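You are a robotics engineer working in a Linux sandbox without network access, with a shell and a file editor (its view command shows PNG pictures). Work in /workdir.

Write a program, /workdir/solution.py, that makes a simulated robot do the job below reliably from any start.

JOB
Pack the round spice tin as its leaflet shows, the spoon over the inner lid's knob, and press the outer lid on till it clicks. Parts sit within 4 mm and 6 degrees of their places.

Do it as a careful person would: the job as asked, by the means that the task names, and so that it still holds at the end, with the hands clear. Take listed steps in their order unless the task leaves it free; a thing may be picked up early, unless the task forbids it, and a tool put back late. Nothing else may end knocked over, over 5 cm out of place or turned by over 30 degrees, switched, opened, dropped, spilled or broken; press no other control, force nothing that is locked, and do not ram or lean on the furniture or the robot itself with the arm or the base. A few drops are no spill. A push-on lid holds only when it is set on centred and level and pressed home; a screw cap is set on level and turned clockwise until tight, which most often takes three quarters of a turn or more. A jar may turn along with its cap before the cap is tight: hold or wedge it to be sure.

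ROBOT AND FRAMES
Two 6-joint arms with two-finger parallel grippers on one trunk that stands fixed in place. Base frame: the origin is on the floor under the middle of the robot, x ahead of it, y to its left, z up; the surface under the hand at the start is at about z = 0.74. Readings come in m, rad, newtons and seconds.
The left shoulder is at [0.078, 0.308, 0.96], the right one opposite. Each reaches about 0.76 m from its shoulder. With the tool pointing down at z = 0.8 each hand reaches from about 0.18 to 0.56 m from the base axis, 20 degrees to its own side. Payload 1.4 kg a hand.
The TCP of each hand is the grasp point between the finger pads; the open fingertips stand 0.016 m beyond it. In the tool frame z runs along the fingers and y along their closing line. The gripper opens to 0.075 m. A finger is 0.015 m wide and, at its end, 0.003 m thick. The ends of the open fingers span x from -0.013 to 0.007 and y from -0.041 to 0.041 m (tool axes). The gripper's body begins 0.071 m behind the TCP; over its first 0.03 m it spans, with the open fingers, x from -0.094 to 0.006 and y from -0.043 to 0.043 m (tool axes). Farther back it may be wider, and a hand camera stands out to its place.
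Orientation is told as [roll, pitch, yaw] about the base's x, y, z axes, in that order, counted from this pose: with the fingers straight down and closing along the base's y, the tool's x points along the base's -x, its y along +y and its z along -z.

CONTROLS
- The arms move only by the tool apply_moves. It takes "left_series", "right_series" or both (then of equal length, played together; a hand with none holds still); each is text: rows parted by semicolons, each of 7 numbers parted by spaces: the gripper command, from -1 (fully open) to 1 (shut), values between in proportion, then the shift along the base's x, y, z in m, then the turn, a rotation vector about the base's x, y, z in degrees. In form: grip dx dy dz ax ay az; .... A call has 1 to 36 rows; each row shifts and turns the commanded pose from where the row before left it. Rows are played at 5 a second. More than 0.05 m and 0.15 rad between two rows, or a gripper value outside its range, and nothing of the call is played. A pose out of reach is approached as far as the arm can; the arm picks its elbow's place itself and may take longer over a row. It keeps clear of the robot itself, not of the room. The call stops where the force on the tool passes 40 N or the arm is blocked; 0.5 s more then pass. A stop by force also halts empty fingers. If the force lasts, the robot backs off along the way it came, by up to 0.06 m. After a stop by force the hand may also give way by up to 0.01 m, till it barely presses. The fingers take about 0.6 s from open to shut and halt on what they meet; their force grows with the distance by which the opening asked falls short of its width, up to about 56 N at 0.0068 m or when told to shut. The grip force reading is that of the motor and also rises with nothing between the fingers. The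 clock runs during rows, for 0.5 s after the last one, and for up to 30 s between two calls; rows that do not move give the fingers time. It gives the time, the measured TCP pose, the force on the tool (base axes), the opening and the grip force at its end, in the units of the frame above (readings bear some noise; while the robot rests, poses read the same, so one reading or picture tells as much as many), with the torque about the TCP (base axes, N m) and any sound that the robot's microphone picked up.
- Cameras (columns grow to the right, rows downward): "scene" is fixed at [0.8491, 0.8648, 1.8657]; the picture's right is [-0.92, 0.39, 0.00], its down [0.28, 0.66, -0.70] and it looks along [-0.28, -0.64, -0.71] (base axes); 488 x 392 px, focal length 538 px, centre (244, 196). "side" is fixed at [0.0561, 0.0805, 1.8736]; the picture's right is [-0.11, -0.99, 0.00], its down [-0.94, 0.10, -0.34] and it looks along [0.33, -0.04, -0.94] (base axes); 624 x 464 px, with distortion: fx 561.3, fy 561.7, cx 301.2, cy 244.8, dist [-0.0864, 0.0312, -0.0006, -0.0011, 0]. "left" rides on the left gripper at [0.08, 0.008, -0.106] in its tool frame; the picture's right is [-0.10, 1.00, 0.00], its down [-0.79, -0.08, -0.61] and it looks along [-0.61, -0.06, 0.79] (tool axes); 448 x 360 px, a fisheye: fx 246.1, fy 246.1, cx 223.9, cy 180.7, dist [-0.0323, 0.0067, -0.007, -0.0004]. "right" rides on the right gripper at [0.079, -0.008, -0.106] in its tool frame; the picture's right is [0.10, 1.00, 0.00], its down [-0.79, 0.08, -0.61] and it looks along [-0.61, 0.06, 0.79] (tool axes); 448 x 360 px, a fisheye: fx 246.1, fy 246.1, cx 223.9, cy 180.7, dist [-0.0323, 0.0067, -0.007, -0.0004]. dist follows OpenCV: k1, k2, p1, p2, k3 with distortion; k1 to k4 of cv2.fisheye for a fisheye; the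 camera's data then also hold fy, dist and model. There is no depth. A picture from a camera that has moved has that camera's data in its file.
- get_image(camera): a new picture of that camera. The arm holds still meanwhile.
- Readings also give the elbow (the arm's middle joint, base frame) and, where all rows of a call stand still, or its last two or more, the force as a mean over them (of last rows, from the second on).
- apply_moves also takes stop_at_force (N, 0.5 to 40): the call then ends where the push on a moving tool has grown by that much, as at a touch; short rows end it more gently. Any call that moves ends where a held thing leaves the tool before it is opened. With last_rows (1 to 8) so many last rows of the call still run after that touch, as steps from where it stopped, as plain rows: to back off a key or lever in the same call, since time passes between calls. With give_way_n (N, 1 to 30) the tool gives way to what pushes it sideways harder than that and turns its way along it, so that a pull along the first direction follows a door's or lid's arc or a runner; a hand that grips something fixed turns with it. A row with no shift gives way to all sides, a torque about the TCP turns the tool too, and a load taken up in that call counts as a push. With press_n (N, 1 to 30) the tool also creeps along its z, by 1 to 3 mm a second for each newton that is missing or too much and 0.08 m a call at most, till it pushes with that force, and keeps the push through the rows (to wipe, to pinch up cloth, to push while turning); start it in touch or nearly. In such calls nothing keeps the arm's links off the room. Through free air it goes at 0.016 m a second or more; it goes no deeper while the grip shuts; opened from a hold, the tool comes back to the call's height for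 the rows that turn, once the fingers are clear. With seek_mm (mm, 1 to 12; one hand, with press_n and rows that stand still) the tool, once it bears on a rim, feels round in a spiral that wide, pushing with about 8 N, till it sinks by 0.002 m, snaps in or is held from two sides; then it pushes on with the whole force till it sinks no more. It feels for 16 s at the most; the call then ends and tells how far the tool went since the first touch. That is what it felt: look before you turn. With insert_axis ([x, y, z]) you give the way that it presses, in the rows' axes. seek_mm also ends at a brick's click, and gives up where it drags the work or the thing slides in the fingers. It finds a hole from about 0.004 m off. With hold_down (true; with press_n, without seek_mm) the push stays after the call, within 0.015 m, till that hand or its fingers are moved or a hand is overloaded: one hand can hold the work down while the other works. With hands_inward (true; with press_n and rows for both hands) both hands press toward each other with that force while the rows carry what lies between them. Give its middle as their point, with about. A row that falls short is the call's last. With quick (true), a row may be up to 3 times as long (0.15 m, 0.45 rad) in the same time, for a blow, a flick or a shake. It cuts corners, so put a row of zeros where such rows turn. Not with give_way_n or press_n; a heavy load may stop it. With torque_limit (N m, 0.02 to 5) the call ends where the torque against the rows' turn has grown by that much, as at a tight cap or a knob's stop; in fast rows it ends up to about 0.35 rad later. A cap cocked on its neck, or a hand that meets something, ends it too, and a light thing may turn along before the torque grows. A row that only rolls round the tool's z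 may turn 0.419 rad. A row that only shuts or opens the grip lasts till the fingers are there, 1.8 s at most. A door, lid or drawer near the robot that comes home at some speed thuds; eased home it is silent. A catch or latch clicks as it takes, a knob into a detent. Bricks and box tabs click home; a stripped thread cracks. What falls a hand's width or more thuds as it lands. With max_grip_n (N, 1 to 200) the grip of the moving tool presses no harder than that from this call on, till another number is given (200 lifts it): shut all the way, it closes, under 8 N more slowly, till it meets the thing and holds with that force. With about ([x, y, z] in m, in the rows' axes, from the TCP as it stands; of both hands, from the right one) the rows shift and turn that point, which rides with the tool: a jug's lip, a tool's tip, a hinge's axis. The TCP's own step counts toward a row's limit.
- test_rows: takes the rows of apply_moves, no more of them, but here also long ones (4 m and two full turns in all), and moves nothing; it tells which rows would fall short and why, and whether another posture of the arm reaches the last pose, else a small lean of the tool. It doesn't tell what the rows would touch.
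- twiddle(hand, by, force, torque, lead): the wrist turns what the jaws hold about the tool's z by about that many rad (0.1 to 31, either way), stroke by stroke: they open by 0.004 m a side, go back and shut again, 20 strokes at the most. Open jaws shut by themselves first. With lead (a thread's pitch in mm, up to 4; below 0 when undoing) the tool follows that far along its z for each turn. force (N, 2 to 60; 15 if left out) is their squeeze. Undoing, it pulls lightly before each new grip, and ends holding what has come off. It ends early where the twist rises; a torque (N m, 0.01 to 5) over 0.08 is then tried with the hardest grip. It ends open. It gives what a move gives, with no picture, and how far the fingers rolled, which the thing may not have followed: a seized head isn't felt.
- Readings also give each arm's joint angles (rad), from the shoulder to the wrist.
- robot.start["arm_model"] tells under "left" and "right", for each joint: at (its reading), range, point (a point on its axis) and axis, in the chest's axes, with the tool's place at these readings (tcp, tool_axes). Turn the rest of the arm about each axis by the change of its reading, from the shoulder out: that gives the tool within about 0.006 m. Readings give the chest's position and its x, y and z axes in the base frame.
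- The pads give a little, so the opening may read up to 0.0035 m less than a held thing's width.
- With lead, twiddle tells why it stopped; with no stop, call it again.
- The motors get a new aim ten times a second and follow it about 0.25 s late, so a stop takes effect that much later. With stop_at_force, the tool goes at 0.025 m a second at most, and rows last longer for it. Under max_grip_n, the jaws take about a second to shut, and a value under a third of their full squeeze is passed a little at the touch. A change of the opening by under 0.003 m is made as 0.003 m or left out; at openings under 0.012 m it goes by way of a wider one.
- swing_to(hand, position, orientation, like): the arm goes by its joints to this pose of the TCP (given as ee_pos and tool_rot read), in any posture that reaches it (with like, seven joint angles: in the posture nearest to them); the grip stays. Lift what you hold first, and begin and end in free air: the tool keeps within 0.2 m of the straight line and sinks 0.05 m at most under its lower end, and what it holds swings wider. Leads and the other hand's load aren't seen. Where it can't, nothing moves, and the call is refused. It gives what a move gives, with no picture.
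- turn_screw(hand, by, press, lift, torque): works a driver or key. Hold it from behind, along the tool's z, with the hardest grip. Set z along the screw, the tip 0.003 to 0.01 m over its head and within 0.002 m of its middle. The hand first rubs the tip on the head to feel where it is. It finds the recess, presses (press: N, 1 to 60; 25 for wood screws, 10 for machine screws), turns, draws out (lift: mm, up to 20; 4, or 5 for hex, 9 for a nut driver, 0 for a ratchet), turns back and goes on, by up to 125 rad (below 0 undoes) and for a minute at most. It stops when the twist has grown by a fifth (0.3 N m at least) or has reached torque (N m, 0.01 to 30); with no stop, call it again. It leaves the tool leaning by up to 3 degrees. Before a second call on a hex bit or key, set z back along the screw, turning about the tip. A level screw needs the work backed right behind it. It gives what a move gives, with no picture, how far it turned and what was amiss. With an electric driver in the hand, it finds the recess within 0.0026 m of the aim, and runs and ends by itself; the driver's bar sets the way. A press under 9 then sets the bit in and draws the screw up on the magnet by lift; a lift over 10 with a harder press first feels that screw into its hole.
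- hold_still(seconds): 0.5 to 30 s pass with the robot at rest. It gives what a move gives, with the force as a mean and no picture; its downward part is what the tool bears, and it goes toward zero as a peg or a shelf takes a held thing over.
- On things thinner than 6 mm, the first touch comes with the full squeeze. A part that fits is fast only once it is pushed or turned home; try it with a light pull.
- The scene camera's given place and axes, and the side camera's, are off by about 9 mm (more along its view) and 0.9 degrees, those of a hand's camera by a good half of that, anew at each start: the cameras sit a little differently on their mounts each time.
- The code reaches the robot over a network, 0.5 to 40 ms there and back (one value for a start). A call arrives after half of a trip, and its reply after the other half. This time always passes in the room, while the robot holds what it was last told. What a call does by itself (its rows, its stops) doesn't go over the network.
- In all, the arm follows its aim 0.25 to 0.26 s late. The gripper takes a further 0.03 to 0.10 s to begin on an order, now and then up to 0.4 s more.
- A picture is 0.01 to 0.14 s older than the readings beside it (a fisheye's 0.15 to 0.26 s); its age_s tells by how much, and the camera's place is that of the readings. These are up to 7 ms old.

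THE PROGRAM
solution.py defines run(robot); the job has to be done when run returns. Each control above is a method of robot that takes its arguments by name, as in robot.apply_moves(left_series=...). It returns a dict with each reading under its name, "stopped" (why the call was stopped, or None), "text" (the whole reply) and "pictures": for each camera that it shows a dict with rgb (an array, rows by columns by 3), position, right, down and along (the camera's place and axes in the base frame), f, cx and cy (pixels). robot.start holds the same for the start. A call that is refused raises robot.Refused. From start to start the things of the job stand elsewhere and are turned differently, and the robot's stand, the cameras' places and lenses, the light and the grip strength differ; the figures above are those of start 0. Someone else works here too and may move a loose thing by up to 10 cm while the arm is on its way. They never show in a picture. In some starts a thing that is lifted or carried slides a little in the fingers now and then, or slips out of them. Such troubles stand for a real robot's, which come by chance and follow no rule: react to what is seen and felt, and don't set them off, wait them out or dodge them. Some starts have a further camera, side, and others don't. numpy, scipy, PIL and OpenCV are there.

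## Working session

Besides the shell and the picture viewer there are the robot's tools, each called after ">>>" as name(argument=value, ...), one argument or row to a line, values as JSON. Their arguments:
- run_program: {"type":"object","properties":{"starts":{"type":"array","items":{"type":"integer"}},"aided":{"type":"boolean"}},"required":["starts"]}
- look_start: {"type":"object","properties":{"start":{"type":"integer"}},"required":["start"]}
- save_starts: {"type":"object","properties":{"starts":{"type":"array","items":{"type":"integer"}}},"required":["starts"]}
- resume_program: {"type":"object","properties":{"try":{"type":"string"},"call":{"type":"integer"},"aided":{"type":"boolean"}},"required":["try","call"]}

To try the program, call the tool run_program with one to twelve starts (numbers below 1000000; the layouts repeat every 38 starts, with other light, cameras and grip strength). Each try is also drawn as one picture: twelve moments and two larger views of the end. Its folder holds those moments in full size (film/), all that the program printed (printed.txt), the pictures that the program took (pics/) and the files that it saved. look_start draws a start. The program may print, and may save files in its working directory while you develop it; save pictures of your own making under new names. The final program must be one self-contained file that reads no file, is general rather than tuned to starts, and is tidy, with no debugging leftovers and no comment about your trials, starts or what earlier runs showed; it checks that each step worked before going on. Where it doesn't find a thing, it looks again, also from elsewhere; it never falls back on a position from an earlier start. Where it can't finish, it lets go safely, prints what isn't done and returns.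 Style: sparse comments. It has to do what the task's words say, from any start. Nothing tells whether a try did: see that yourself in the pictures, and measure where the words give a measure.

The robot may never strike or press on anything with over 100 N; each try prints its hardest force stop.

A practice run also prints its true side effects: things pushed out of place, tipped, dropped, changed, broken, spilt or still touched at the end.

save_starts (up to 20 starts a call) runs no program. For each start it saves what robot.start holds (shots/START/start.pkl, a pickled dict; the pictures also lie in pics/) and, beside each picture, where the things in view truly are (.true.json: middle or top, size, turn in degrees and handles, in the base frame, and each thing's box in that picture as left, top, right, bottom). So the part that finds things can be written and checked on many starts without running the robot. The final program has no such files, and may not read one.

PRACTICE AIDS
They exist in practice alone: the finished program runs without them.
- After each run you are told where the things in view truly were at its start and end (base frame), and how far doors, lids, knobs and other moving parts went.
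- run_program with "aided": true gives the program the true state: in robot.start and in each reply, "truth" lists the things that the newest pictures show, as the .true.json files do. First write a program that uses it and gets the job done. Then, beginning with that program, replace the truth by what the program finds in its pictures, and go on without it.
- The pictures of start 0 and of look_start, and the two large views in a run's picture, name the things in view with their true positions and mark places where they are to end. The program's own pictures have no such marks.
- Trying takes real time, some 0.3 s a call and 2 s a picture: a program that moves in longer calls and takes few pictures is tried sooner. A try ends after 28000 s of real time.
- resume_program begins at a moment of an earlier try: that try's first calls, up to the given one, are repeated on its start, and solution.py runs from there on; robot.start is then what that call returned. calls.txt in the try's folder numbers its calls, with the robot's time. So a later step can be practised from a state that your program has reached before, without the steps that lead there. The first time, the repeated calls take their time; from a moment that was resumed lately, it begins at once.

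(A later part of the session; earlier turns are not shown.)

>>> run_program(
  starts=[38,77,78,79,80,81,82,83,84,85,86,87],
  aided=true,
)

```text
start 38: the program ran to its end; ended at 1401 s after 689 calls; force stops 0; side effects: none; picture: runs/026_start38/film.png
truly, at the start (base frame, m): round spice tin middle [0.487, -0.098, 0.768], turned -86.0 degrees; salt cup middle [0.284, 0.164, 0.761], turned 14.0 degrees; turmeric cup middle [0.335, 0.073, 0.761], turned 174.0 degrees; chilli cup middle [0.558, 0.302, 0.761], turned -73.0 degrees; fenugreek cup middle [0.563, 0.074, 0.761], turned -179.0 degrees; cumin cup middle [0.441, 0.095, 0.761], turned -47.0 degrees; coriander cup middle [0.502, 0.197, 0.761], turned -58.0 degrees; pepper cup middle [0.287, 0.284, 0.761], turned 109.0 degrees; flat inner lid middle [0.35, -0.342, 0.751], turned -161.0 degrees; brass spice spoon middle [0.336, -0.131, 0.747], turned 57.0 degrees; deep outer lid middle [0.619, -0.369, 0.765], turned 43.0 degrees; upright skewer middle [0.575, 0.565, 0.82], turned -90.0 degrees; three-armed handle middle [0.637, 0.44, 0.756], turned -90.0 degrees; upright skewer middle [0.645, 0.565, 0.82], turned -90.0 degrees; skewer peg board middle [0.645, 0.565, 0.751], turned -90.0 degrees
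truly, at the end (base frame, m): round spice tin middle [0.487, -0.098, 0.768], turned -87.0 degrees; salt cup middle [0.487, -0.098, 0.765], turned -36.0 degrees; turmeric cup middle [0.43, -0.083, 0.765], turned 35.0 degrees; chilli cup middle [0.446, -0.14, 0.765], turned -173.0 degrees; fenugreek cup middle [0.502, -0.155, 0.765], turned -168.0 degrees; cumin cup middle [0.544, -0.113, 0.765], turned -112.0 degrees; coriander cup middle [0.53, -0.057, 0.765], turned -123.0 degrees; pepper cup middle [0.473, -0.041, 0.765], turned 105.0 degrees; flat inner lid middle [0.488, -0.098, 0.797], turned -125.0 degrees; brass spice spoon middle [0.508, -0.078, 0.796], turned 45.0 degrees; deep outer lid middle [0.487, -0.098, 0.81], turned 88.0 degrees; upright skewer middle [0.575, 0.565, 0.82], turned -90.0 degrees; three-armed handle middle [0.637, 0.44, 0.756], turned -90.0 degrees; upright skewer middle [0.645, 0.565, 0.82], turned -90.0 degrees; skewer peg board middle [0.645, 0.565, 0.751], turned -90.0 degrees
fenugreek: it is no longer where it was
DROP turmeric tin 181 [-51.0  21.0  54.0] tilt 32
turmeric: test
  fallen turmeric 191 n4 0.57 tilt 32 dir 158 err[  0.1  -0.1   0.7] true tilt 32
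  fallen turmeric 197 n3 0.56 tilt 28 dir 155 err[ -1.1  -0.2   1.5] true tilt 32
DROP inner lid table 390 [-138.0 -245.0  11.0] tilt 0
inner lid: test
DROP inner lid tin 409 [  0.0   0.0  57.0] tilt 0
inner lid: test
  fallen inner lid 419 n4 0.54 tilt 1 dir 93 err[ -0.2  -0.3   9.3] true tilt 0
  fallen inner lid 426 n3 0.54 tilt 1 dir -33 err[ -0.4  -0.5   9.3] true tilt 0
DROP spoon table 523 [-153.0 -33.0   7.0] tilt 0
spoon: test
DROP spoon tin 542 [ 45.0   5.0  56.0] tilt 0
spoon: test
  fallen spoon 552 n4 0.51 tilt 4 dir 123 err[ -0.2  -0.7   1.5] true tilt 0
  fallen spoon 559 n3 0.52 tilt 1 dir 63 err[ -0.3  -0.3   2.0] true tilt 0
DROP outer lid table 611 [133.0 -263.0  25.0] tilt 0
outer lid: test
DROP outer lid tin 631 [ 33.0   7.0  73.0] tilt 17
outer lid: test
  fallen outer lid 641 n4 0.56 tilt 17 dir 10 err[ -7.0  -2.6  38.1] true tilt 17
  fallen outer lid 647 n3 0.56 tilt 17 dir 11 err[ -7.5  -2.5  37.7] true tilt 17
ERR inn 1.0 out 0.0 spo 0.9 sal 0.0 fen 0.9 chi 1.2 tur 1.1 pep 1.2 cor 1.8 cum 1.1 spoonyaw 0.3 z 46 49 45
tin moved 0 nudges 2 calls 690 pics 212 t 1401 cpu 204 MB 522

start 77: the program ran to its end; ended at 1439 s after 715 calls; force stops 0; side effects: none; picture: runs/026_start77/film.png
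truly, at the start (base frame, m): round spice tin middle [0.446, -0.192, 0.768], turned -78.0 degrees; salt cup middle [0.359, 0.143, 0.761], turned 87.0 degrees; turmeric cup middle [0.328, 0.033, 0.761], turned 90.0 degrees; chilli cup middle [0.571, 0.195, 0.761], turned 98.0 degrees; fenugreek cup middle [0.563, 0.003, 0.761], turned 47.0 degrees; cumin cup middle [0.463, 0.144, 0.761], turned -113.0 degrees; coriander cup middle [0.434, 0.054, 0.761], turned 69.0 degrees; pepper cup middle [0.284, -0.249, 0.761], turned 23.0 degrees; flat inner lid middle [0.397, -0.468, 0.751], turned -90.0 degrees; brass spice spoon middle [0.229, -0.14, 0.747], turned -13.0 degrees; deep outer lid middle [0.606, -0.438, 0.765], turned -3.0 degrees; upright skewer middle [0.525, 0.465, 0.82], turned -90.0 degrees; three-armed handle middle [0.587, 0.34, 0.756], turned -90.0 degrees; upright skewer middle [0.595, 0.465, 0.82], turned -90.0 degrees; skewer peg board middle [0.595, 0.465, 0.751], turned -90.0 degrees; upright skewer middle [0.665, 0.465, 0.82], turned -90.0 degrees
truly, at the end (base frame, m): round spice tin middle [0.445, -0.192, 0.768], turned -78.0 degrees; salt cup middle [0.444, -0.193, 0.765], turned 47.0 degrees; turmeric cup middle [0.392, -0.168, 0.765], turned -4.0 degrees; chilli cup middle [0.399, -0.225, 0.765], turned 24.0 degrees; fenugreek cup middle [0.453, -0.249, 0.765], turned 68.0 degrees; cumin cup middle [0.5, -0.214, 0.765], turned 120.0 degrees; coriander cup middle [0.493, -0.157, 0.765], turned 43.0 degrees; pepper cup middle [0.44, -0.135, 0.765], turned 54.0 degrees; flat inner lid middle [0.444, -0.191, 0.797], turned -51.0 degrees; brass spice spoon middle [0.467, -0.174, 0.796], turned 37.0 degrees; deep outer lid middle [0.445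, -0.192, 0.81], turned 86.0 degrees; upright skewer middle [0.525, 0.465, 0.82], turned -90.0 degrees; upright skewer middle [0.595, 0.465, 0.82], turned -90.0 degrees; three-armed handle middle [0.587, 0.34, 0.756], turned -90.0 degrees; skewer peg board middle [0.595, 0.465, 0.751], turned -90.0 degrees; upright skewer middle [0.665, 0.465, 0.82], turned -90.0 degrees
turmeric: it is no longer where it was
DROP cumin tin 279 [  6.0  -5.0  63.0] tilt 34
cumin: test
  fallen cumin 289 n4 0.56 tilt 37 dir -43 err[ -1.1   0.3  -0.9] true tilt 34
  fallen cumin 295 n3 0.53 tilt 32 dir -44 err[ -1.5  -0.3   1.7] true tilt 34
cumin: something is in the way of setting it down
DROP inner lid table 421 [-49.0 -265.0  11.0] tilt 0
inner lid: test
DROP inner lid tin 450 [-20.0   9.0  66.0] tilt 6
inner lid: test
  fallen inner lid 460 n4 0.62 tilt 6 dir -27 err[ -2.2   0.4  14.3] true tilt 6
  fallen inner lid 466 n3 0.64 tilt 7 dir -23 err[ -1.8   0.8  14.7] true tilt 6
DROP spoon table 536 [-96.0 222.0   7.0] tilt 0
spoon: test
DROP spoon tin 556 [ 33.0   5.0  63.0] tilt 62
spoon: test
  fallen spoon 566 n4 0.41 tilt 56 dir -53 err[ -3.8   3.6  13.7] true tilt 62
  fallen spoon 572 n3 0.45 tilt 50 dir -53 err[ -3.4   3.9  14.6] true tilt 62
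DROP outer lid table 635 [161.0 -245.0  25.0] tilt 0
outer lid: test
DROP outer lid tin 654 [-15.0  21.0  74.0] tilt 16
outer lid: test
  fallen outer lid 664 n4 0.56 tilt 15 dir 125 err[  3.9  -5.8  29.8] true tilt 16
  fallen outer lid 670 n3 0.57 tilt 16 dir 127 err[  4.5  -6.3  29.2] true tilt 16
ERR inn 1.4 out 0.0 spo 1.1 sal 1.4 fen 1.6 chi 1.6 tur 0.8 pep 1.6 cor 1.4 cum 2.2 spoonyaw 0.6 z 46 49 45
tin moved 1 nudges 4 calls 716 pics 222 t 1439 cpu 207 MB 526

start 78: the program ran to its end; ended at 1575 s after 768 calls; force stops 0; side effects: none; picture: runs/026_start78/film.png
truly, at the start (base frame, m): round spice tin middle [0.449, -0.074, 0.768], turned -63.0 degrees; salt cup middle [0.272, 0.272, 0.761], turned -86.0 degrees; turmeric cup middle [0.253, 0.048, 0.761], turned -178.0 degrees; chilli cup middle [0.431, 0.188, 0.761], turned -123.0 degrees; fenugreek cup middle [0.265, -0.042, 0.761], turned 130.0 degrees; cumin cup middle [0.457, 0.29, 0.761], turned -13.0 degrees; coriander cup middle [0.525, 0.145, 0.761], turned -30.0 degrees; pepper cup middle [0.261, 0.146, 0.761], turned 145.0 degrees; flat inner lid middle [0.281, -0.323, 0.751], turned -86.0 degrees; brass spice spoon middle [0.221, -0.158, 0.747], turned -17.0 degrees; deep outer lid middle [0.496, -0.339, 0.765], turned 97.0 degrees; upright skewer middle [0.525, 0.565, 0.82], turned -90.0 degrees; three-armed handle middle [0.587, 0.44, 0.756], turned -90.0 degrees; upright skewer middle [0.595, 0.565, 0.82], turned -90.0 degrees; skewer peg board middle [0.595, 0.565, 0.751], turned -90.0 degrees; upright skewer middle [0.665, 0.565, 0.82], turned -90.0 degrees
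truly, at the end (base frame, m): round spice tin middle [0.449, -0.074, 0.768], turned -63.0 degrees; salt cup middle [0.45, -0.074, 0.765], turned -146.0 degrees; turmeric cup middle [0.393, -0.065, 0.765], turned 96.0 degrees; chilli cup middle [0.413, -0.118, 0.765], turned -153.0 degrees; fenugreek cup middle [0.469, -0.128, 0.765], turned 163.0 degrees; cumin cup middle [0.507, -0.084, 0.765], turned -115.0 degrees; coriander cup middle [0.487, -0.029, 0.765], turned -40.0 degrees; pepper cup middle [0.431, -0.021, 0.765], turned 176.0 degrees; flat inner lid middle [0.448, -0.075, 0.797], turned -4.0 degrees; brass spice spoon middle [0.468, -0.052, 0.796], turned 50.0 degrees; deep outer lid middle [0.449, -0.074, 0.81], turned 116.0 degrees; three-armed handle middle [0.587, 0.44, 0.756], turned -90.0 degrees; upright skewer middle [0.595, 0.565, 0.82], turned -90.0 degrees; skewer peg board middle [0.595, 0.565, 0.751], turned -90.0 degrees
chilli: it is no longer where it was
DROP coriander tin 249 [-12.0 -14.0  67.0] tilt 0
coriander: test
  fallen coriander 259 n4 0.49 tilt 5 dir 140 err[  0.9  -0.8   0.7] true tilt 0
  fallen coriander 265 n3 0.49 tilt 5 dir -26 err[ -1.0  -0.5   1.2] true tilt 0
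DROP inner lid table 407 [-166.0 -249.0  11.0] tilt 0
inner lid: test
DROP inner lid tin 426 [-46.0  40.0  67.0] tilt 0
inner lid: test
  fallen inner lid 436 n4 0.63 tilt 1 dir 173 err[ 41.9 -38.4   1.1] true tilt 0
  fallen inner lid 442 n3 0.61 tilt 1 dir -134 err[ 44.7 -40.4   0.2] true tilt 0
DROP spoon table 579 [-109.0 180.0   7.0] tilt 0
spoon: test
DROP spoon tin 601 [ -3.0  15.0  56.0] tilt 0
spoon: test
  fallen spoon 612 n4 0.40 tilt 24 dir 177 err[ 40.4  39.5  12.2] true tilt 0
  fallen spoon 619 n3 0.51 tilt 6 dir -45 err[ -1.2   1.0   4.1] true tilt 0
DROP outer lid table 674 [ 50.0 -264.0  25.0] tilt 0
outer lid: test
DROP outer lid tin 695 [-32.0  28.0  72.0] tilt 19
outer lid: test
  fallen outer lid 705 n4 0.55 tilt 19 dir 140 err[  4.9  -5.6  33.6] true tilt 19
  fallen outer lid 711 n3 0.54 tilt 19 dir 140 err[  4.5  -5.9  34.1] true tilt 19
ERR inn 1.4 out 0.0 spo 0.7 sal 1.0 fen 0.5 chi 1.3 tur 1.5 pep 2.4 cor 0.9 cum 0.9 spoonyaw -0.1 z 46 49 45
tin moved 0 nudges 6 calls 769 pics 232 t 1575 cpu 223 MB 520

start 79: the program ran to its end; ended at 1380 s after 646 calls; force stops 0; side effects: none; picture: runs/026_start79/film.png
truly, at the start (base frame, m): round spice tin middle [0.544, -0.038, 0.768], turned -93.0 degrees; salt cup middle [0.384, 0.009, 0.761], turned 151.0 degrees; turmeric cup middle [0.353, -0.184, 0.761], turned -144.0 degrees; chilli cup middle [0.459, 0.28, 0.761], turned -160.0 degrees; fenugreek cup middle [0.552, 0.175, 0.761], turned -37.0 degrees; cumin cup middle [0.353, 0.284, 0.761], turned 179.0 degrees; coriander cup middle [0.279, 0.168, 0.761], turned 46.0 degrees; pepper cup middle [0.272, -0.006, 0.761], turned -30.0 degrees; flat inner lid middle [0.362, -0.363, 0.751], turned -133.0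 degrees; brass spice spoon middle [0.443, 0.167, 0.747], turned -85.0 degrees; deep outer lid middle [0.62, -0.341, 0.765], turned 16.0 degrees
truly, at the end (base frame, m): round spice tin middle [0.547, -0.038, 0.768], turned -94.0 degrees; salt cup middle [0.546, -0.038, 0.765], turned 140.0 degrees; turmeric cup middle [0.489, -0.028, 0.765], turned 176.0 degrees; chilli cup middle [0.51, -0.082, 0.765], turned 145.0 degrees; fenugreek cup middle [0.566, -0.093, 0.765], turned -146.0 degrees; cumin cup middle [0.604, -0.047, 0.765], turned 121.0 degrees; coriander cup middle [0.582, 0.008, 0.765], turned -4.0 degrees; pepper cup middle [0.524, 0.017, 0.765], turned -20.0 degrees; flat inner lid middle [0.546, -0.038, 0.797], turned -91.0 degrees; brass spice spoon middle [0.563, -0.016, 0.796], turned 51.0 degrees; deep outer lid middle [0.547, -0.038, 0.81], turned 102.0 degrees; upright skewer middle [0.575, 0.565, 0.82], turned -90.0 degrees; three-armed handle middle [0.637, 0.44, 0.756], turned -90.0 degrees; upright skewer middle [0.645, 0.565, 0.82], turned -90.0 degrees
DROP chilli tin 126 [-45.0 -30.0  35.0] tilt 60
chilli: test
  fallen chilli 136 n4 0.54 tilt 60 dir -138 err[ -0.0   0.7   0.9] true tilt 60
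  fallen chilli 142 n3 0.52 tilt 60 dir -139 err[  0.1   0.6  -0.5] true tilt 60
DROP inner lid table 361 [-186.0 -317.0  11.0] tilt 0
inner lid: test
DROP inner lid tin 380 [  9.0   0.0  64.0] tilt 5
inner lid: test
  fallen inner lid 391 n4 0.59 tilt 5 dir -173 err[  1.4   0.4   8.3] true tilt 5
  fallen inner lid 397 n3 0.61 tilt 4 dir -175 err[  0.3  -0.0   9.5] true tilt 5
DROP spoon table 475 [-216.0 107.0   7.0] tilt 0
spoon: test
DROP spoon tin 494 [ 12.0  69.0  61.0] tilt 7
spoon: test
  fallen spoon 505 n4 0.65 tilt 6 dir -118 err[ -0.3   0.5   3.3] true tilt 7
  fallen spoon 512 n3 0.68 tilt 5 dir -118 err[ -0.7   0.4   4.3] true tilt 7
DROP outer lid table 569 [ 67.0 -302.0  25.0] tilt 0
outer lid: test
DROP outer lid tin 588 [  1.0 -19.0  74.0] tilt 14
outer lid: test
  fallen outer lid 599 n4 0.55 tilt 14 dir -87 err[  2.2   7.2  33.9] true tilt 14
  fallen outer lid 605 n3 0.53 tilt 15 dir -84 err[  1.8   7.3  34.5] true tilt 14
ERR inn 1.0 out 0.0 spo 1.9 sal 1.0 fen 1.9 chi 1.1 tur 1.1 pep 2.4 cor 1.8 cum 0.3 spoonyaw 0.0 z 46 49 45
tin moved 3 nudges 3 calls 647 pics 199 t 1380 cpu 201 MB 526

start 80: the program ran to its end; ended at 1389 s after 703 calls; force stops 0; side effects: none; picture: runs/026_start80/film.png
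truly, at the start (base frame, m): round spice tin middle [0.382, -0.066, 0.768], turned -101.0 degrees; salt cup middle [0.553, -0.139, 0.761], turned 27.0 degrees; turmeric cup middle [0.312, 0.177, 0.761], turned 58.0 degrees; chilli cup middle [0.21, 0.073, 0.761], turned -23.0 degrees; fenugreek cup middle [0.512, 0.089, 0.761], turned 0.0 degrees; cumin cup middle [0.468, 0.277, 0.761], turned 63.0 degrees; coriander cup middle [0.565, 0.179, 0.761], turned 134.0 degrees; pepper cup middle [0.417, 0.138, 0.761], turned 178.0 degrees; flat inner lid middle [0.301, -0.351, 0.751], turned -100.0 degrees; brass spice spoon middle [0.196, -0.063, 0.747], turned 126.0 degrees; deep outer lid middle [0.556, -0.334, 0.765], turned -74.0 degrees; upright skewer middle [0.525, 0.565, 0.82], turned -90.0 degrees; three-armed handle middle [0.587, 0.44, 0.756], turned -90.0 degrees; upright skewer middle [0.595, 0.565, 0.82], turned -90.0 degrees; skewer peg board middle [0.595, 0.565, 0.751], turned -90.0 degrees; upright skewer middle [0.665, 0.565, 0.82], turned -90.0 degrees
truly, at the end (base frame, m): round spice tin middle [0.383, -0.065, 0.768], turned -101.0 degrees; salt cup middle [0.384, -0.065, 0.765], turned 61.0 degrees; turmeric cup middle [0.325, -0.065, 0.765], turned -18.0 degrees; chilli cup middle [0.353, -0.115, 0.765], turned 1.0 degrees; fenugreek cup middle [0.411, -0.117, 0.765], turned 2.0 degrees; cumin cup middle [0.441, -0.066, 0.765], turned -71.0 degrees; coriander cup middle [0.413, -0.015, 0.765], turned 83.0 degrees; pepper cup middle [0.354, -0.013, 0.765], turned -129.0 degrees; flat inner lid middle [0.383, -0.067, 0.797], turned -42.0 degrees; brass spice spoon middle [0.397, -0.042, 0.796], turned 59.0 degrees; deep outer lid middle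 [0.383, -0.065, 0.81], turned -32.0 degrees; upright skewer middle [0.525, 0.565, 0.82], turned -90.0 degrees; three-armed handle middle [0.587, 0.44, 0.756], turned -90.0 degrees; upright skewer middle [0.595, 0.565, 0.82], turned -90.0 degrees; skewer peg board middle [0.595, 0.565, 0.751], turned -90.0 degrees
salt: it slipped from the fingers
coriander: it slipped from the fingers
cumin: it slipped from the fingers
inner lid: it slipped from the fingers
DROP inner lid tin 419 [ 13.0  23.0  67.0] tilt 7
inner lid: test
  fallen inner lid 430 n4 0.64 tilt 7 dir -118 err[  0.8   0.8  11.6] true tilt 7
  fallen inner lid 436 n3 0.64 tilt 7 dir -116 err[-11.0 -14.4  12.8] true tilt 7
DROP spoon table 536 [-62.0 -251.0   7.0] tilt 0
spoon: test
DROP spoon tin 555 [-27.0 -11.0  56.0] tilt 0
spoon: test
  fallen spoon 565 n4 0.63 tilt 3 dir 148 err[ -0.7  -1.0   1.3] true tilt 0
  fallen spoon 571 n3 0.59 tilt 0 dir 67 err[ -0.9  -0.5   1.6] true tilt 0
DROP outer lid table 625 [173.0 -269.0  25.0] tilt 0
outer lid: test
DROP outer lid tin 647 [ 64.0  44.0  62.0] tilt 25
outer lid: test
  fallen outer lid 657 n4 0.50 tilt 25 dir 34 err[ -9.2  -7.2  51.4] true tilt 25
  fallen outer lid 663 n3 0.53 tilt 25 dir 34 err[ -8.4  -6.5  52.4] true tilt 25
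ERR inn 2.0 out 0.0 spo 1.6 sal 1.0 fen 1.3 chi 0.3 tur 0.9 pep 1.5 cor 0.3 cum 0.1 spoonyaw -0.1 z 46 49 45
tin moved 1 nudges 6 calls 704 pics 203 t 1389 cpu 161 MB 521

start 81: the program ran to its end; ended at 1143 s after 587 calls; force stops 0; side effects: none; picture: runs/026_start81/film.png
truly, at the start (base frame, m): round spice tin middle [0.443, -0.2, 0.768], turned -96.0 degrees; salt cup middle [0.42, 0.086, 0.761], turned -4.0 degrees; turmeric cup middle [0.241, -0.027, 0.761], turned 56.0 degrees; chilli cup middle [0.516, 0.169, 0.761], turned -2.0 degrees; fenugreek cup middle [0.529, -0.032, 0.761], turned 107.0 degrees; cumin cup middle [0.381, 0.187, 0.761], turned -119.0 degrees; coriander cup middle [0.365, -0.01, 0.761], turned -70.0 degrees; pepper cup middle [0.288, 0.092, 0.761], turned 67.0 degrees; flat inner lid middle [0.351, -0.42, 0.751], turned -94.0 degrees; brass spice spoon middle [0.266, -0.249, 0.747], turned -130.0 degrees; deep outer lid middle [0.583, -0.471, 0.765], turned -22.0 degrees; upright skewer middle [0.525, 0.465, 0.82], turned -90.0 degrees; three-armed handle middle [0.587, 0.34, 0.756], turned -90.0 degrees; upright skewer middle [0.595, 0.465, 0.82], turned -90.0 degrees; skewer peg board middle [0.595, 0.465, 0.751], turned -90.0 degrees; upright skewer middle [0.665, 0.465, 0.82], turned -90.0 degrees
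truly, at the end (base frame, m): round spice tin middle [0.443, -0.199, 0.768], turned -96.0 degrees; salt cup middle [0.443, -0.201, 0.765], turned -35.0 degrees; turmeric cup middle [0.39, -0.174, 0.765], turned -36.0 degrees; chilli cup middle [0.394, -0.233, 0.765], turned -93.0 degrees; fenugreek cup middle [0.446, -0.257, 0.765], turned -6.0 degrees; cumin cup middle [0.496, -0.224, 0.765], turned 137.0 degrees; coriander cup middle [0.491, -0.167, 0.765], turned -74.0 degrees; pepper cup middle [0.439, -0.142, 0.765], turned 79.0 degrees; flat inner lid middle [0.442, -0.2, 0.797], turned -57.0 degrees; brass spice spoon middle [0.466, -0.183, 0.795], turned 34.0 degrees; deep outer lid middle [0.443, -0.199, 0.81], turned 7.0 degrees; upright skewer middle [0.525, 0.465, 0.82], turned -90.0 degrees; upright skewer middle [0.595, 0.465, 0.82], turned -90.0 degrees; three-armed handle middle [0.587, 0.34, 0.756], turned -90.0 degrees; skewer peg board middle [0.595, 0.465, 0.751], turned -90.0 degrees; upright skewer middle [0.665, 0.465, 0.82], turned -90.0 degrees
DROP coriander tin 220 [  1.0 -62.0  62.0] tilt 40
coriander: test
  fallen coriander 230 n4 0.56 tilt 39 dir -142 err[ -0.3   1.2   0.6] true tilt 40
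  fallen coriander 236 n3 0.54 tilt 37 dir -148 err[ -0.6   0.9   0.6] true tilt 40
DROP inner lid table 350 [-91.0 -221.0  11.0] tilt 0
inner lid: test
DROP inner lid tin 370 [ 24.0  26.0  67.0] tilt 0
inner lid: test
  fallen inner lid 380 n4 0.62 tilt 1 dir -96 err[ -0.2   1.0   0.0] true tilt 0
  fallen inner lid 386 n3 0.65 tilt 0 dir 111 err[-24.4 -23.2   1.2] true tilt 0
spoon: it slipped from the fingers
spoon: it slipped from the fingers
DROP outer lid table 538 [141.0 -262.0  25.0] tilt 0
outer lid: test
outer lid: it slipped from the fingers
ERR inn 1.4 out 0.0 spo 0.6 sal 2.0 fen 1.2 chi 1.8 tur 0.8 pep 0.9 cor 0.6 cum 0.8 spoonyaw -0.2 z 46 44 45
tin moved 1 nudges 4 calls 588 pics 173 t 1143 cpu 141 MB 526

start 82: the program ran to its end; ended at 1456 s after 730 calls; force stops 0; side effects: none; picture: runs/026_start82/film.png
truly, at the start (base frame, m): round spice tin middle [0.505, -0.2, 0.768], turned -98.0 degrees; salt cup middle [0.381, 0.14, 0.761], turned 134.0 degrees; turmeric cup middle [0.256, -0.042, 0.761], turned -85.0 degrees; chilli cup middle [0.556, 0.14, 0.761], turned -176.0 degrees; fenugreek cup middle [0.472, 0.116, 0.761], turned 160.0 degrees; cumin cup middle [0.482, 0.007, 0.761], turned -21.0 degrees; coriander cup middle [0.577, 0.009, 0.761], turned 68.0 degrees; pepper cup middle [0.38, -0.008, 0.761], turned 93.0 degrees; flat inner lid middle [0.337, -0.428, 0.751], turned -97.0 degrees; brass spice spoon middle [0.345, -0.166, 0.747], turned -88.0 degrees; deep outer lid middle [0.677, -0.448, 0.765], turned 171.0 degrees; upright skewer middle [0.575, 0.465, 0.82], turned -90.0 degrees; three-armed handle middle [0.637, 0.34, 0.756], turned -90.0 degrees; upright skewer middle [0.645, 0.465, 0.82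], turned -90.0 degrees; skewer peg board middle [0.645, 0.465, 0.751], turned -90.0 degrees
truly, at the end (base frame, m): round spice tin middle [0.505, -0.2, 0.768], turned -98.0 degrees; salt cup middle [0.506, -0.2, 0.765], turned 103.0 degrees; turmeric cup middle [0.455, -0.173, 0.765], turned 170.0 degrees; chilli cup middle [0.455, -0.23, 0.765], turned 88.0 degrees; fenugreek cup middle [0.507, -0.258, 0.765], turned 131.0 degrees; cumin cup middle [0.557, -0.228, 0.765], turned -89.0 degrees; coriander cup middle [0.554, -0.17, 0.765], turned 41.0 degrees; pepper cup middle [0.504, -0.141, 0.765], turned -148.0 degrees; flat inner lid middle [0.505, -0.2, 0.797], turned -62.0 degrees; brass spice spoon middle [0.529, -0.184, 0.796], turned 31.0 degrees; deep outer lid middle [0.505, -0.2, 0.81], turned -151.0 degrees; upright skewer middle [0.575, 0.465, 0.82], turned -90.0 degrees; upright skewer middle [0.645, 0.465, 0.82], turned -90.0 degrees; three-armed handle middle [0.637, 0.34, 0.756], turned -90.0 degrees; skewer peg board middle [0.645, 0.465, 0.751], turned -90.0 degrees
DROP pepper tin 180 [-61.0   0.0  67.0] tilt 0
pepper: test
  fallen pepper 190 n4 0.57 tilt 3 dir 136 err[ -0.6   0.2  -0.1] true tilt 0
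  fallen pepper 197 n3 0.58 tilt 2 dir -77 err[ -1.1   0.8   0.2] true tilt 0
DROP inner lid table 335 [-168.0 -228.0  11.0] tilt 0
inner lid: test
DROP inner lid tin 354 [ 14.0   8.0  66.0] tilt 6
inner lid: test
  fallen inner lid 366 n4 0.67 tilt 6 dir -147 err[  0.5   1.4  11.3] true tilt 6
  fallen inner lid 372 n3 0.64 tilt 6 dir -149 err[-11.6  -3.8  11.0] true tilt 6
DROP spoon table 531 [-131.0 201.0   7.0] tilt 0
spoon: test
DROP spoon tin 550 [ 20.0  11.0  69.0] tilt 21
spoon: test
  fallen spoon 562 n4 0.56 tilt 20 dir 33 err[ -1.0   0.5  26.5] true tilt 21
  fallen spoon 568 n3 0.51 tilt 21 dir 28 err[ -0.9  -0.1  25.8] true tilt 21
DROP outer lid table 640 [-123.0 215.0  25.0] tilt 0
outer lid: test
DROP outer lid tin 661 [ 38.0   1.0  72.0] tilt 17
outer lid: test
  fallen outer lid 673 n4 0.54 tilt 17 dir 6 err[ -8.7   1.3  35.1] true tilt 17
  fallen outer lid 679 n3 0.57 tilt 17 dir 3 err[ -7.9  -0.6  34.9] true tilt 17
ERR inn 0.0 out 0.0 spo 1.4 sal 1.0 fen 0.5 chi 0.6 tur 1.2 pep 1.1 cor 0.5 cum 1.1 spoonyaw -0.5 z 46 49 45
tin moved 0 nudges 6 calls 731 pics 218 t 1456 cpu 205 MB 512

start 83: the program ran to its end; ended at 867 s after 390 calls; force stops 0; side effects: none; picture: runs/026_start83/film.png
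truly, at the start (base frame, m): round spice tin middle [0.5, -0.11, 0.768], turned -99.0 degrees; salt cup middle [0.499, 0.289, 0.761], turned -127.0 degrees; turmeric cup middle [0.325, 0.046, 0.761], turned -42.0 degrees; chilli cup middle [0.592, 0.266, 0.761], turned -28.0 degrees; fenugreek cup middle [0.535, 0.071, 0.761], turned -2.0 degrees; cumin cup middle [0.473, 0.169, 0.761], turned 150.0 degrees; coriander cup middle [0.599, 0.166, 0.761], turned -81.0 degrees; pepper cup middle [0.31, 0.195, 0.761], turned -32.0 degrees; flat inner lid middle [0.357, -0.344, 0.751], turned -103.0 degrees; brass spice spoon middle [0.295, -0.118, 0.747], turned -61.0 degrees; deep outer lid middle [0.606, -0.352, 0.765], turned -167.0 degrees; upright skewer middle [0.575, 0.565, 0.82], turned -90.0 degrees; three-armed handle middle [0.637, 0.44, 0.756], turned -90.0 degrees; upright skewer middle [0.645, 0.565, 0.82], turned -90.0 degrees; skewer peg board middle [0.645, 0.565, 0.751], turned -90.0 degrees
truly, at the end (base frame, m): round spice tin middle [0.5, -0.11, 0.768], turned -99.0 degrees; salt cup middle [0.501, -0.11, 0.765], turned -179.0 degrees; turmeric cup middle [0.444, -0.093, 0.765], turned -137.0 degrees; chilli cup middle [0.458, -0.149, 0.765], turned -126.0 degrees; fenugreek cup middle [0.513, -0.166, 0.765], turned 71.0 degrees; cumin cup middle [0.473, 0.169, 0.761], turned 150.0 degrees; coriander cup middle [0.398, 0.055, 0.767], turned -55.0 degrees; pepper cup middle [0.486, -0.053, 0.765], turned -5.0 degrees; flat inner lid middle [0.357, -0.344, 0.751], turned -103.0 degrees; brass spice spoon middle [0.295, -0.118, 0.747], turned -61.0 degrees; deep outer lid middle [0.606, -0.352, 0.765], turned -167.0 degrees; upright skewer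 middle [0.575, 0.565, 0.82], turned -90.0 degrees; three-armed handle middle [0.637, 0.44, 0.756], turned -90.0 degrees; upright skewer middle [0.645, 0.565, 0.82], turned -90.0 degrees; skewer peg board middle [0.645, 0.565, 0.751], turned -90.0 degrees
DROP coriander tin 236 [ 57.0  16.0  31.0] tilt 87
coriander: test
  fallen coriander 246 n4 0.43 tilt 83 dir 10 err[  0.8   0.9   1.6] true tilt 87
  fallen coriander 252 n3 0.44 tilt 86 dir 9 err[ -0.5   0.2  -0.3] true tilt 87
  fallen coriander 281 n4 0.43 tilt 95 dir -131 err[  1.4   1.1   2.7] true tilt 87
  fallen coriander 288 n3 0.44 tilt 85 dir 49 err[ -0.6  -0.8   2.3] true tilt 87
coriander: the fingers closed to 51 mm instead of on it
coriander: the fingers closed to 50 mm instead of on it
coriander: the fingers closed to 51 mm instead of on it
coriander: the fingers closed to 50 mm instead of on it
coriander: the fingers closed to 50 mm instead of on it
coriander: the fingers closed to 50 mm instead of on it
coriander: the fingers closed to 50 mm instead of on it
Traceback (most recent call last):
  File "solution.py", line 2187, in run
    try: J=rb.job=Packing(rb); main(J,rb) if 'main' in globals() else (J.run(),J.withdraw(),J.left_to_do() and print('LEFT',J.left_to_do()))
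                               ~~~~^^^^^^
  File "solution.py", line 2199, in main
    if not when: return drops(J,rb)
                        ~~~~~^^^^^^
  File "solution.py", line 2233, in drops
    try: J.run()
         ~~~~~^^
  File "solution.py", line 2093, in run
    self.see_to(name)
    ~~~~~~~~~~~^^^^^^
  File "solution.py", line 2086, in see_to
    raise GaveUp(f"the {name} could not be put in its place")
<run_path>.GaveUp: the coriander could not be put in its place

ERR inn 274.2 out 264.2 spo 219.5 sal 1.0 fen 0.5 chi 0.8 tur 0.5 pep 0.9 cor 191.1 cum 307.0 spoonyaw -104.2 z 0 0 0
tin moved 0 nudges 0 calls 391 pics 125 t 867 cpu 120 MB 479

start 84: the program ran to its end; ended at 1447 s after 687 calls; force stops 0; side effects: none; picture: runs/026_start84/film.png
truly, at the start (base frame, m): round spice tin middle [0.449, -0.077, 0.768], turned 4.0 degrees; salt cup middle [0.441, 0.103, 0.761], turned 147.0 degrees; turmeric cup middle [0.324, 0.068, 0.761], turned -172.0 degrees; chilli cup middle [0.541, 0.27, 0.761], turned -143.0 degrees; fenugreek cup middle [0.696, 0.266, 0.761], turned -3.0 degrees; cumin cup middle [0.446, 0.234, 0.761], turned 165.0 degrees; coriander cup middle [0.618, 0.147, 0.761], turned 2.0 degrees; pepper cup middle [0.604, -0.015, 0.761], turned -153.0 degrees; flat inner lid middle [0.395, -0.384, 0.751], turned 105.0 degrees; brass spice spoon middle [0.333, 0.151, 0.747], turned 169.0 degrees; deep outer lid middle [0.646, -0.356, 0.765], turned 177.0 degrees; upright skewer middle [0.625, 0.565, 0.82], turned -90.0 degrees; three-armed handle middle [0.687, 0.44, 0.756], turned -90.0 degrees
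truly, at the end (base frame, m): round spice tin middle [0.449, -0.078, 0.768], turned 4.0 degrees; salt cup middle [0.448, -0.078, 0.765], turned 130.0 degrees; turmeric cup middle [0.392, -0.068, 0.765], turned 110.0 degrees; chilli cup middle [0.412, -0.122, 0.765], turned 12.0 degrees; fenugreek cup middle [0.471, -0.132, 0.765], turned 0.0 degrees; cumin cup middle [0.507, -0.086, 0.765], turned 77.0 degrees; coriander cup middle [0.487, -0.032, 0.765], turned -33.0 degrees; pepper cup middle [0.43, -0.023, 0.765], turned -110.0 degrees; flat inner lid middle [0.448, -0.078, 0.797], turned 140.0 degrees; brass spice spoon middle [0.466, -0.055, 0.796], turned 51.0 degrees; deep outer lid middle [0.449, -0.078, 0.81], turned -177.0 degrees; upright skewer middle [0.625, 0.565, 0.82], turned -90.0 degrees
DROP chilli tin 138 [ 29.0  55.0  31.0] tilt 87
chilli: test
  fallen chilli 148 n4 0.48 tilt 84 dir 61 err[ -1.5   0.7  -0.3] true tilt 87
  fallen chilli 155 n3 0.47 tilt 102 dir -117 err[  1.7   3.9   1.1] true tilt 87
DROP inner lid table 438 [-52.0 -300.0  11.0] tilt 0
inner lid: test
DROP inner lid tin 457 [ 23.0   5.0  67.0] tilt 7
inner lid: test
  fallen inner lid 467 n4 0.64 tilt 6 dir -165 err[-17.9  -4.4  13.9] true tilt 7
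  fallen inner lid 474 n3 0.65 tilt 6 dir -161 err[ -0.4   2.3  14.6] true tilt 7
DROP spoon table 548 [-69.0 197.0   7.0] tilt 0
spoon: test
spoon: it is no longer where it was
DROP outer lid table 603 [198.0 -278.0  25.0] tilt 0
outer lid: test
DROP outer lid tin 622 [ 13.0  37.0  72.0] tilt 18
outer lid: test
  fallen outer lid 632 n4 0.56 tilt 18 dir 72 err[ -4.0  -5.6  40.5] true tilt 18
  fallen outer lid 639 n3 0.61 tilt 18 dir 71 err[ -3.4  -6.7  41.0] true tilt 18
ERR inn 1.0 out 0.0 spo 1.3 sal 1.0 fen 1.6 chi 0.9 tur 0.6 pep 1.6 cor 1.7 cum 1.6 spoonyaw 0.4 z 46 49 45
tin moved 1 nudges 4 calls 688 pics 209 t 1447 cpu 186 MB 517

start 85: the program ran to its end; ended at 1672 s after 824 calls; force stops 0; side effects: none; picture: runs/026_start85/film.png
truly, at the start (base frame, m): round spice tin middle [0.475, -0.075, 0.768], turned -90.0 degrees; salt cup middle [0.334, 0.194, 0.761], turned 1.0 degrees; turmeric cup middle [0.305, -0.01, 0.761], turned -177.0 degrees; chilli cup middle [0.616, 0.078, 0.761], turned -71.0 degrees; fenugreek cup middle [0.51, 0.168, 0.761], turned -10.0 degrees; cumin cup middle [0.374, 0.099, 0.761], turned -109.0 degrees; coriander cup middle [0.7, 0.273, 0.761], turned 83.0 degrees; pepper cup middle [0.602, 0.301, 0.761], turned -8.0 degrees; flat inner lid middle [0.381, -0.31, 0.751], turned -93.0 degrees; brass spice spoon middle [0.345, -0.142, 0.747], turned 109.0 degrees; deep outer lid middle [0.615, -0.354, 0.765], turned -96.0 degrees; upright skewer middle [0.575, 0.565, 0.82], turned -90.0 degrees; three-armed handle middle [0.637, 0.44, 0.756], turned -90.0 degrees; upright skewer middle [0.645, 0.565, 0.82], turned -90.0 degrees; skewer peg board middle [0.645, 0.565, 0.751], turned -90.0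 degrees
truly, at the end (base frame, m): round spice tin middle [0.476, -0.072, 0.768], turned -90.0 degrees; salt cup middle [0.478, -0.072, 0.765], turned -63.0 degrees; turmeric cup middle [0.419, -0.061, 0.765], turned 107.0 degrees; chilli cup middle [0.439, -0.116, 0.765], turned -124.0 degrees; fenugreek cup middle [0.495, -0.127, 0.765], turned -148.0 degrees; cumin cup middle [0.534, -0.082, 0.765], turned -167.0 degrees; coriander cup middle [0.513, -0.027, 0.765], turned 39.0 degrees; pepper cup middle [0.457, -0.018, 0.765], turned -21.0 degrees; flat inner lid middle [0.477, -0.071, 0.797], turned -67.0 degrees; brass spice spoon middle [0.496, -0.049, 0.796], turned 50.0 degrees; deep outer lid middle [0.476, -0.072, 0.81], turned -50.0 degrees; upright skewer middle [0.575, 0.565, 0.82], turned -90.0 degrees; three-armed handle middle [0.637, 0.44, 0.756], turned -90.0 degrees; upright skewer middle [0.645, 0.565, 0.82], turned -90.0 degrees
salt: it is no longer where it was
salt: the fingers did not get around it
DROP chilli tin 205 [  4.0   3.0  63.0] tilt 45
chilli: test
  fallen chilli 215 n4 0.64 tilt 46 dir 20 err[ -0.6  -0.7  -0.6] true tilt 45
  fallen chilli 221 n3 0.65 tilt 46 dir 20 err[ -0.7  -0.2  -0.4] true tilt 45
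DROP inner lid table 501 [-94.0 -235.0  11.0] tilt 0
inner lid: test
DROP inner lid tin 520 [ -4.0  59.0  67.0] tilt 0
inner lid: test
  fallen inner lid 530 n4 0.61 tilt 1 dir -94 err[  4.6 -60.0   0.4] true tilt 0
  fallen inner lid 537 n3 0.64 tilt 0 dir 133 err[  3.6 -57.9   0.9] true tilt 0
DROP spoon table 616 [-129.0 -66.0   7.0] tilt 0
spoon: test
DROP spoon tin 636 [ 18.0  21.0  56.0] tilt 0
spoon: test
  fallen spoon 647 n4 0.53 tilt 3 dir -12 err[ -0.1  -0.6   1.9] true tilt 0
  fallen spoon 653 n3 0.54 tilt 4 dir 113 err[  0.1  -0.9   1.8] true tilt 0
DROP outer lid table 743 [141.0 -272.0  25.0] tilt 0
outer lid: test
DROP outer lid tin 763 [-22.0  -4.0  74.0] tilt 15
outer lid: test
  fallen outer lid 774 n4 0.63 tilt 15 dir -171 err[  6.2   1.0  32.7] true tilt 15
  fallen outer lid 780 n3 0.59 tilt 15 dir -172 err[  5.6   1.3  33.5] true tilt 15
ERR inn 1.4 out 0.0 spo 2.0 sal 2.0 fen 0.7 chi 0.6 tur 0.6 pep 0.8 cor 0.9 cum 1.0 spoonyaw 0.3 z 46 49 45
tin moved 3 nudges 8 calls 825 pics 236 t 1672 cpu 219 MB 539

start 86: the program ran to its end; ended at 868 s after 464 calls; force stops 0; side effects: none; picture: runs/026_start86/film.png
truly, at the start (base frame, m): round spice tin middle [0.461, -0.097, 0.768], turned -89.0 degrees; salt cup middle [0.419, 0.128, 0.761], turned 82.0 degrees; turmeric cup middle [0.282, -0.139, 0.761], turned -58.0 degrees; chilli cup middle [0.394, 0.269, 0.761], turned -152.0 degrees; fenugreek cup middle [0.503, 0.072, 0.761], turned -89.0 degrees; cumin cup middle [0.299, -0.029, 0.761], turned 47.0 degrees; coriander cup middle [0.506, 0.186, 0.761], turned 97.0 degrees; pepper cup middle [0.611, 0.275, 0.761], turned 101.0 degrees; flat inner lid middle [0.358, -0.364, 0.751], turned -82.0 degrees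; brass spice spoon middle [0.258, 0.113, 0.747], turned -37.0 degrees; deep outer lid middle [0.677, -0.337, 0.765], turned 174.0 degrees; upright skewer middle [0.575, 0.565, 0.82], turned -90.0 degrees; three-armed handle middle [0.637, 0.44, 0.756], turned -90.0 degrees; upright skewer middle [0.645, 0.565, 0.82], turned -90.0 degrees; skewer peg board middle [0.645, 0.565, 0.751], turned -90.0 degrees
truly, at the end (base frame, m): round spice tin middle [0.505, -0.129, 0.768], turned -96.0 degrees; salt cup middle [0.506, -0.129, 0.765], turned 52.0 degrees; turmeric cup middle [0.451, -0.108, 0.765], turned -149.0 degrees; chilli cup middle [0.46, -0.166, 0.765], turned 142.0 degrees; fenugreek cup middle [0.516, -0.186, 0.765], turned -82.0 degrees; cumin cup middle [0.559, -0.151, 0.765], turned 28.0 degrees; coriander cup middle [0.552, -0.092, 0.765], turned 48.0 degrees; pepper cup middle [0.498, -0.071, 0.765], turned 93.0 degrees; flat inner lid middle [0.504, -0.13, 0.797], turned -58.0 degrees; brass spice spoon middle [0.526, -0.112, 0.796], turned 39.0 degrees; deep outer lid middle [0.505, -0.129, 0.81], turned -155.0 degrees; upright skewer middle [0.575, 0.565, 0.82], turned -90.0 degrees; three-armed handle middle [0.637, 0.44, 0.756], turned -90.0 degrees; upright skewer middle [0.645, 0.565, 0.82], turned -90.0 degrees; skewer peg board middle [0.645, 0.565, 0.751], turned -90.0 degrees
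chilli: it slipped from the fingers
pepper: it is no longer where it was
cumin: it slipped from the fingers
SHOVE after spoon 423 [ 45.0 -32.0   0.0] turned -7
ERR inn 1.4 out 0.0 spo 1.5 sal 1.0 fen 2.3 chi 0.8 tur 0.1 pep 1.9 cor 1.9 cum 0.9 spoonyaw 0.3 z 46 49 45
tin moved 54 nudges 1 calls 465 pics 141 t 868 cpu 77 MB 279

start 87: the program ran to its end; ended at 930 s after 488 calls; force stops 0; side effects: none; picture: runs/026_start87/film.png
truly, at the start (base frame, m): round spice tin middle [0.456, -0.128, 0.768], turned -98.0 degrees; salt cup middle [0.404, 0.222, 0.761], turned 151.0 degrees; turmeric cup middle [0.364, 0.039, 0.761], turned 44.0 degrees; chilli cup middle [0.565, 0.235, 0.761], turned -55.0 degrees; fenugreek cup middle [0.488, 0.057, 0.761], turned -107.0 degrees; cumin cup middle [0.318, 0.216, 0.761], turned -176.0 degrees; coriander cup middle [0.587, 0.103, 0.761], turned 90.0 degrees; pepper cup middle [0.259, 0.082, 0.761], turned -23.0 degrees; flat inner lid middle [0.273, -0.392, 0.751], turned -90.0 degrees; brass spice spoon middle [0.247, -0.187, 0.747], turned 111.0 degrees; deep outer lid middle [0.501, -0.4, 0.765], turned -88.0 degrees; upright skewer middle [0.525, 0.515, 0.82], turned -90.0 degrees; three-armed handle middle [0.587, 0.39, 0.756], turned -90.0 degrees; upright skewer middle [0.595, 0.515, 0.82], turned -90.0 degrees; skewer peg board middle [0.595, 0.515, 0.751], turned -90.0 degrees; upright skewer middle [0.665, 0.515, 0.82], turned -90.0 degrees
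truly, at the end (base frame, m): round spice tin middle [0.519, -0.095, 0.768], turned -100.0 degrees; salt cup middle [0.518, -0.095, 0.765], turned 57.0 degrees; turmeric cup middle [0.464, -0.078, 0.765], turned -38.0 degrees; chilli cup middle [0.475, -0.135, 0.765], turned -152.0 degrees; fenugreek cup middle [0.531, -0.153, 0.765], turned -106.0 degrees; cumin cup middle [0.575, -0.113, 0.765], turned 73.0 degrees; coriander cup middle [0.563, -0.055, 0.765], turned 52.0 degrees; pepper cup middle [0.507, -0.039, 0.765], turned -7.0 degrees; flat inner lid middle [0.52, -0.095, 0.797], turned 4.0 degrees; brass spice spoon middle [0.54, -0.076, 0.796], turned 43.0 degrees; deep outer lid middle [0.519, -0.095, 0.81], turned -61.0 degrees; upright skewer middle [0.525, 0.515, 0.82], turned -90.0 degrees; three-armed handle middle [0.587, 0.39, 0.756], turned -90.0 degrees; upright skewer middle [0.595, 0.515, 0.82], turned -90.0 degrees; skewer peg board middle [0.595, 0.515, 0.751], turned -90.0 degrees; upright skewer middle [0.665, 0.515, 0.82], turned -90.0 degrees
salt: it slipped from the fingers
fenugreek: it is no longer where it was
cumin: it slipped from the fingers
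inner lid: it slipped from the fingers
SHOVE after inner lid 385 [ 63.0  33.0   0.0] turned -2
spoon: it slipped from the fingers
ERR inn 1.0 out 0.0 spo 0.5 sal 1.0 fen 1.3 chi 1.5 tur 0.7 pep 0.7 cor 1.5 cum 0.8 spoonyaw 0.8 z 46 49 45
tin moved 71 nudges 1 calls 489 pics 151 t 930 cpu 82 MB 330
```

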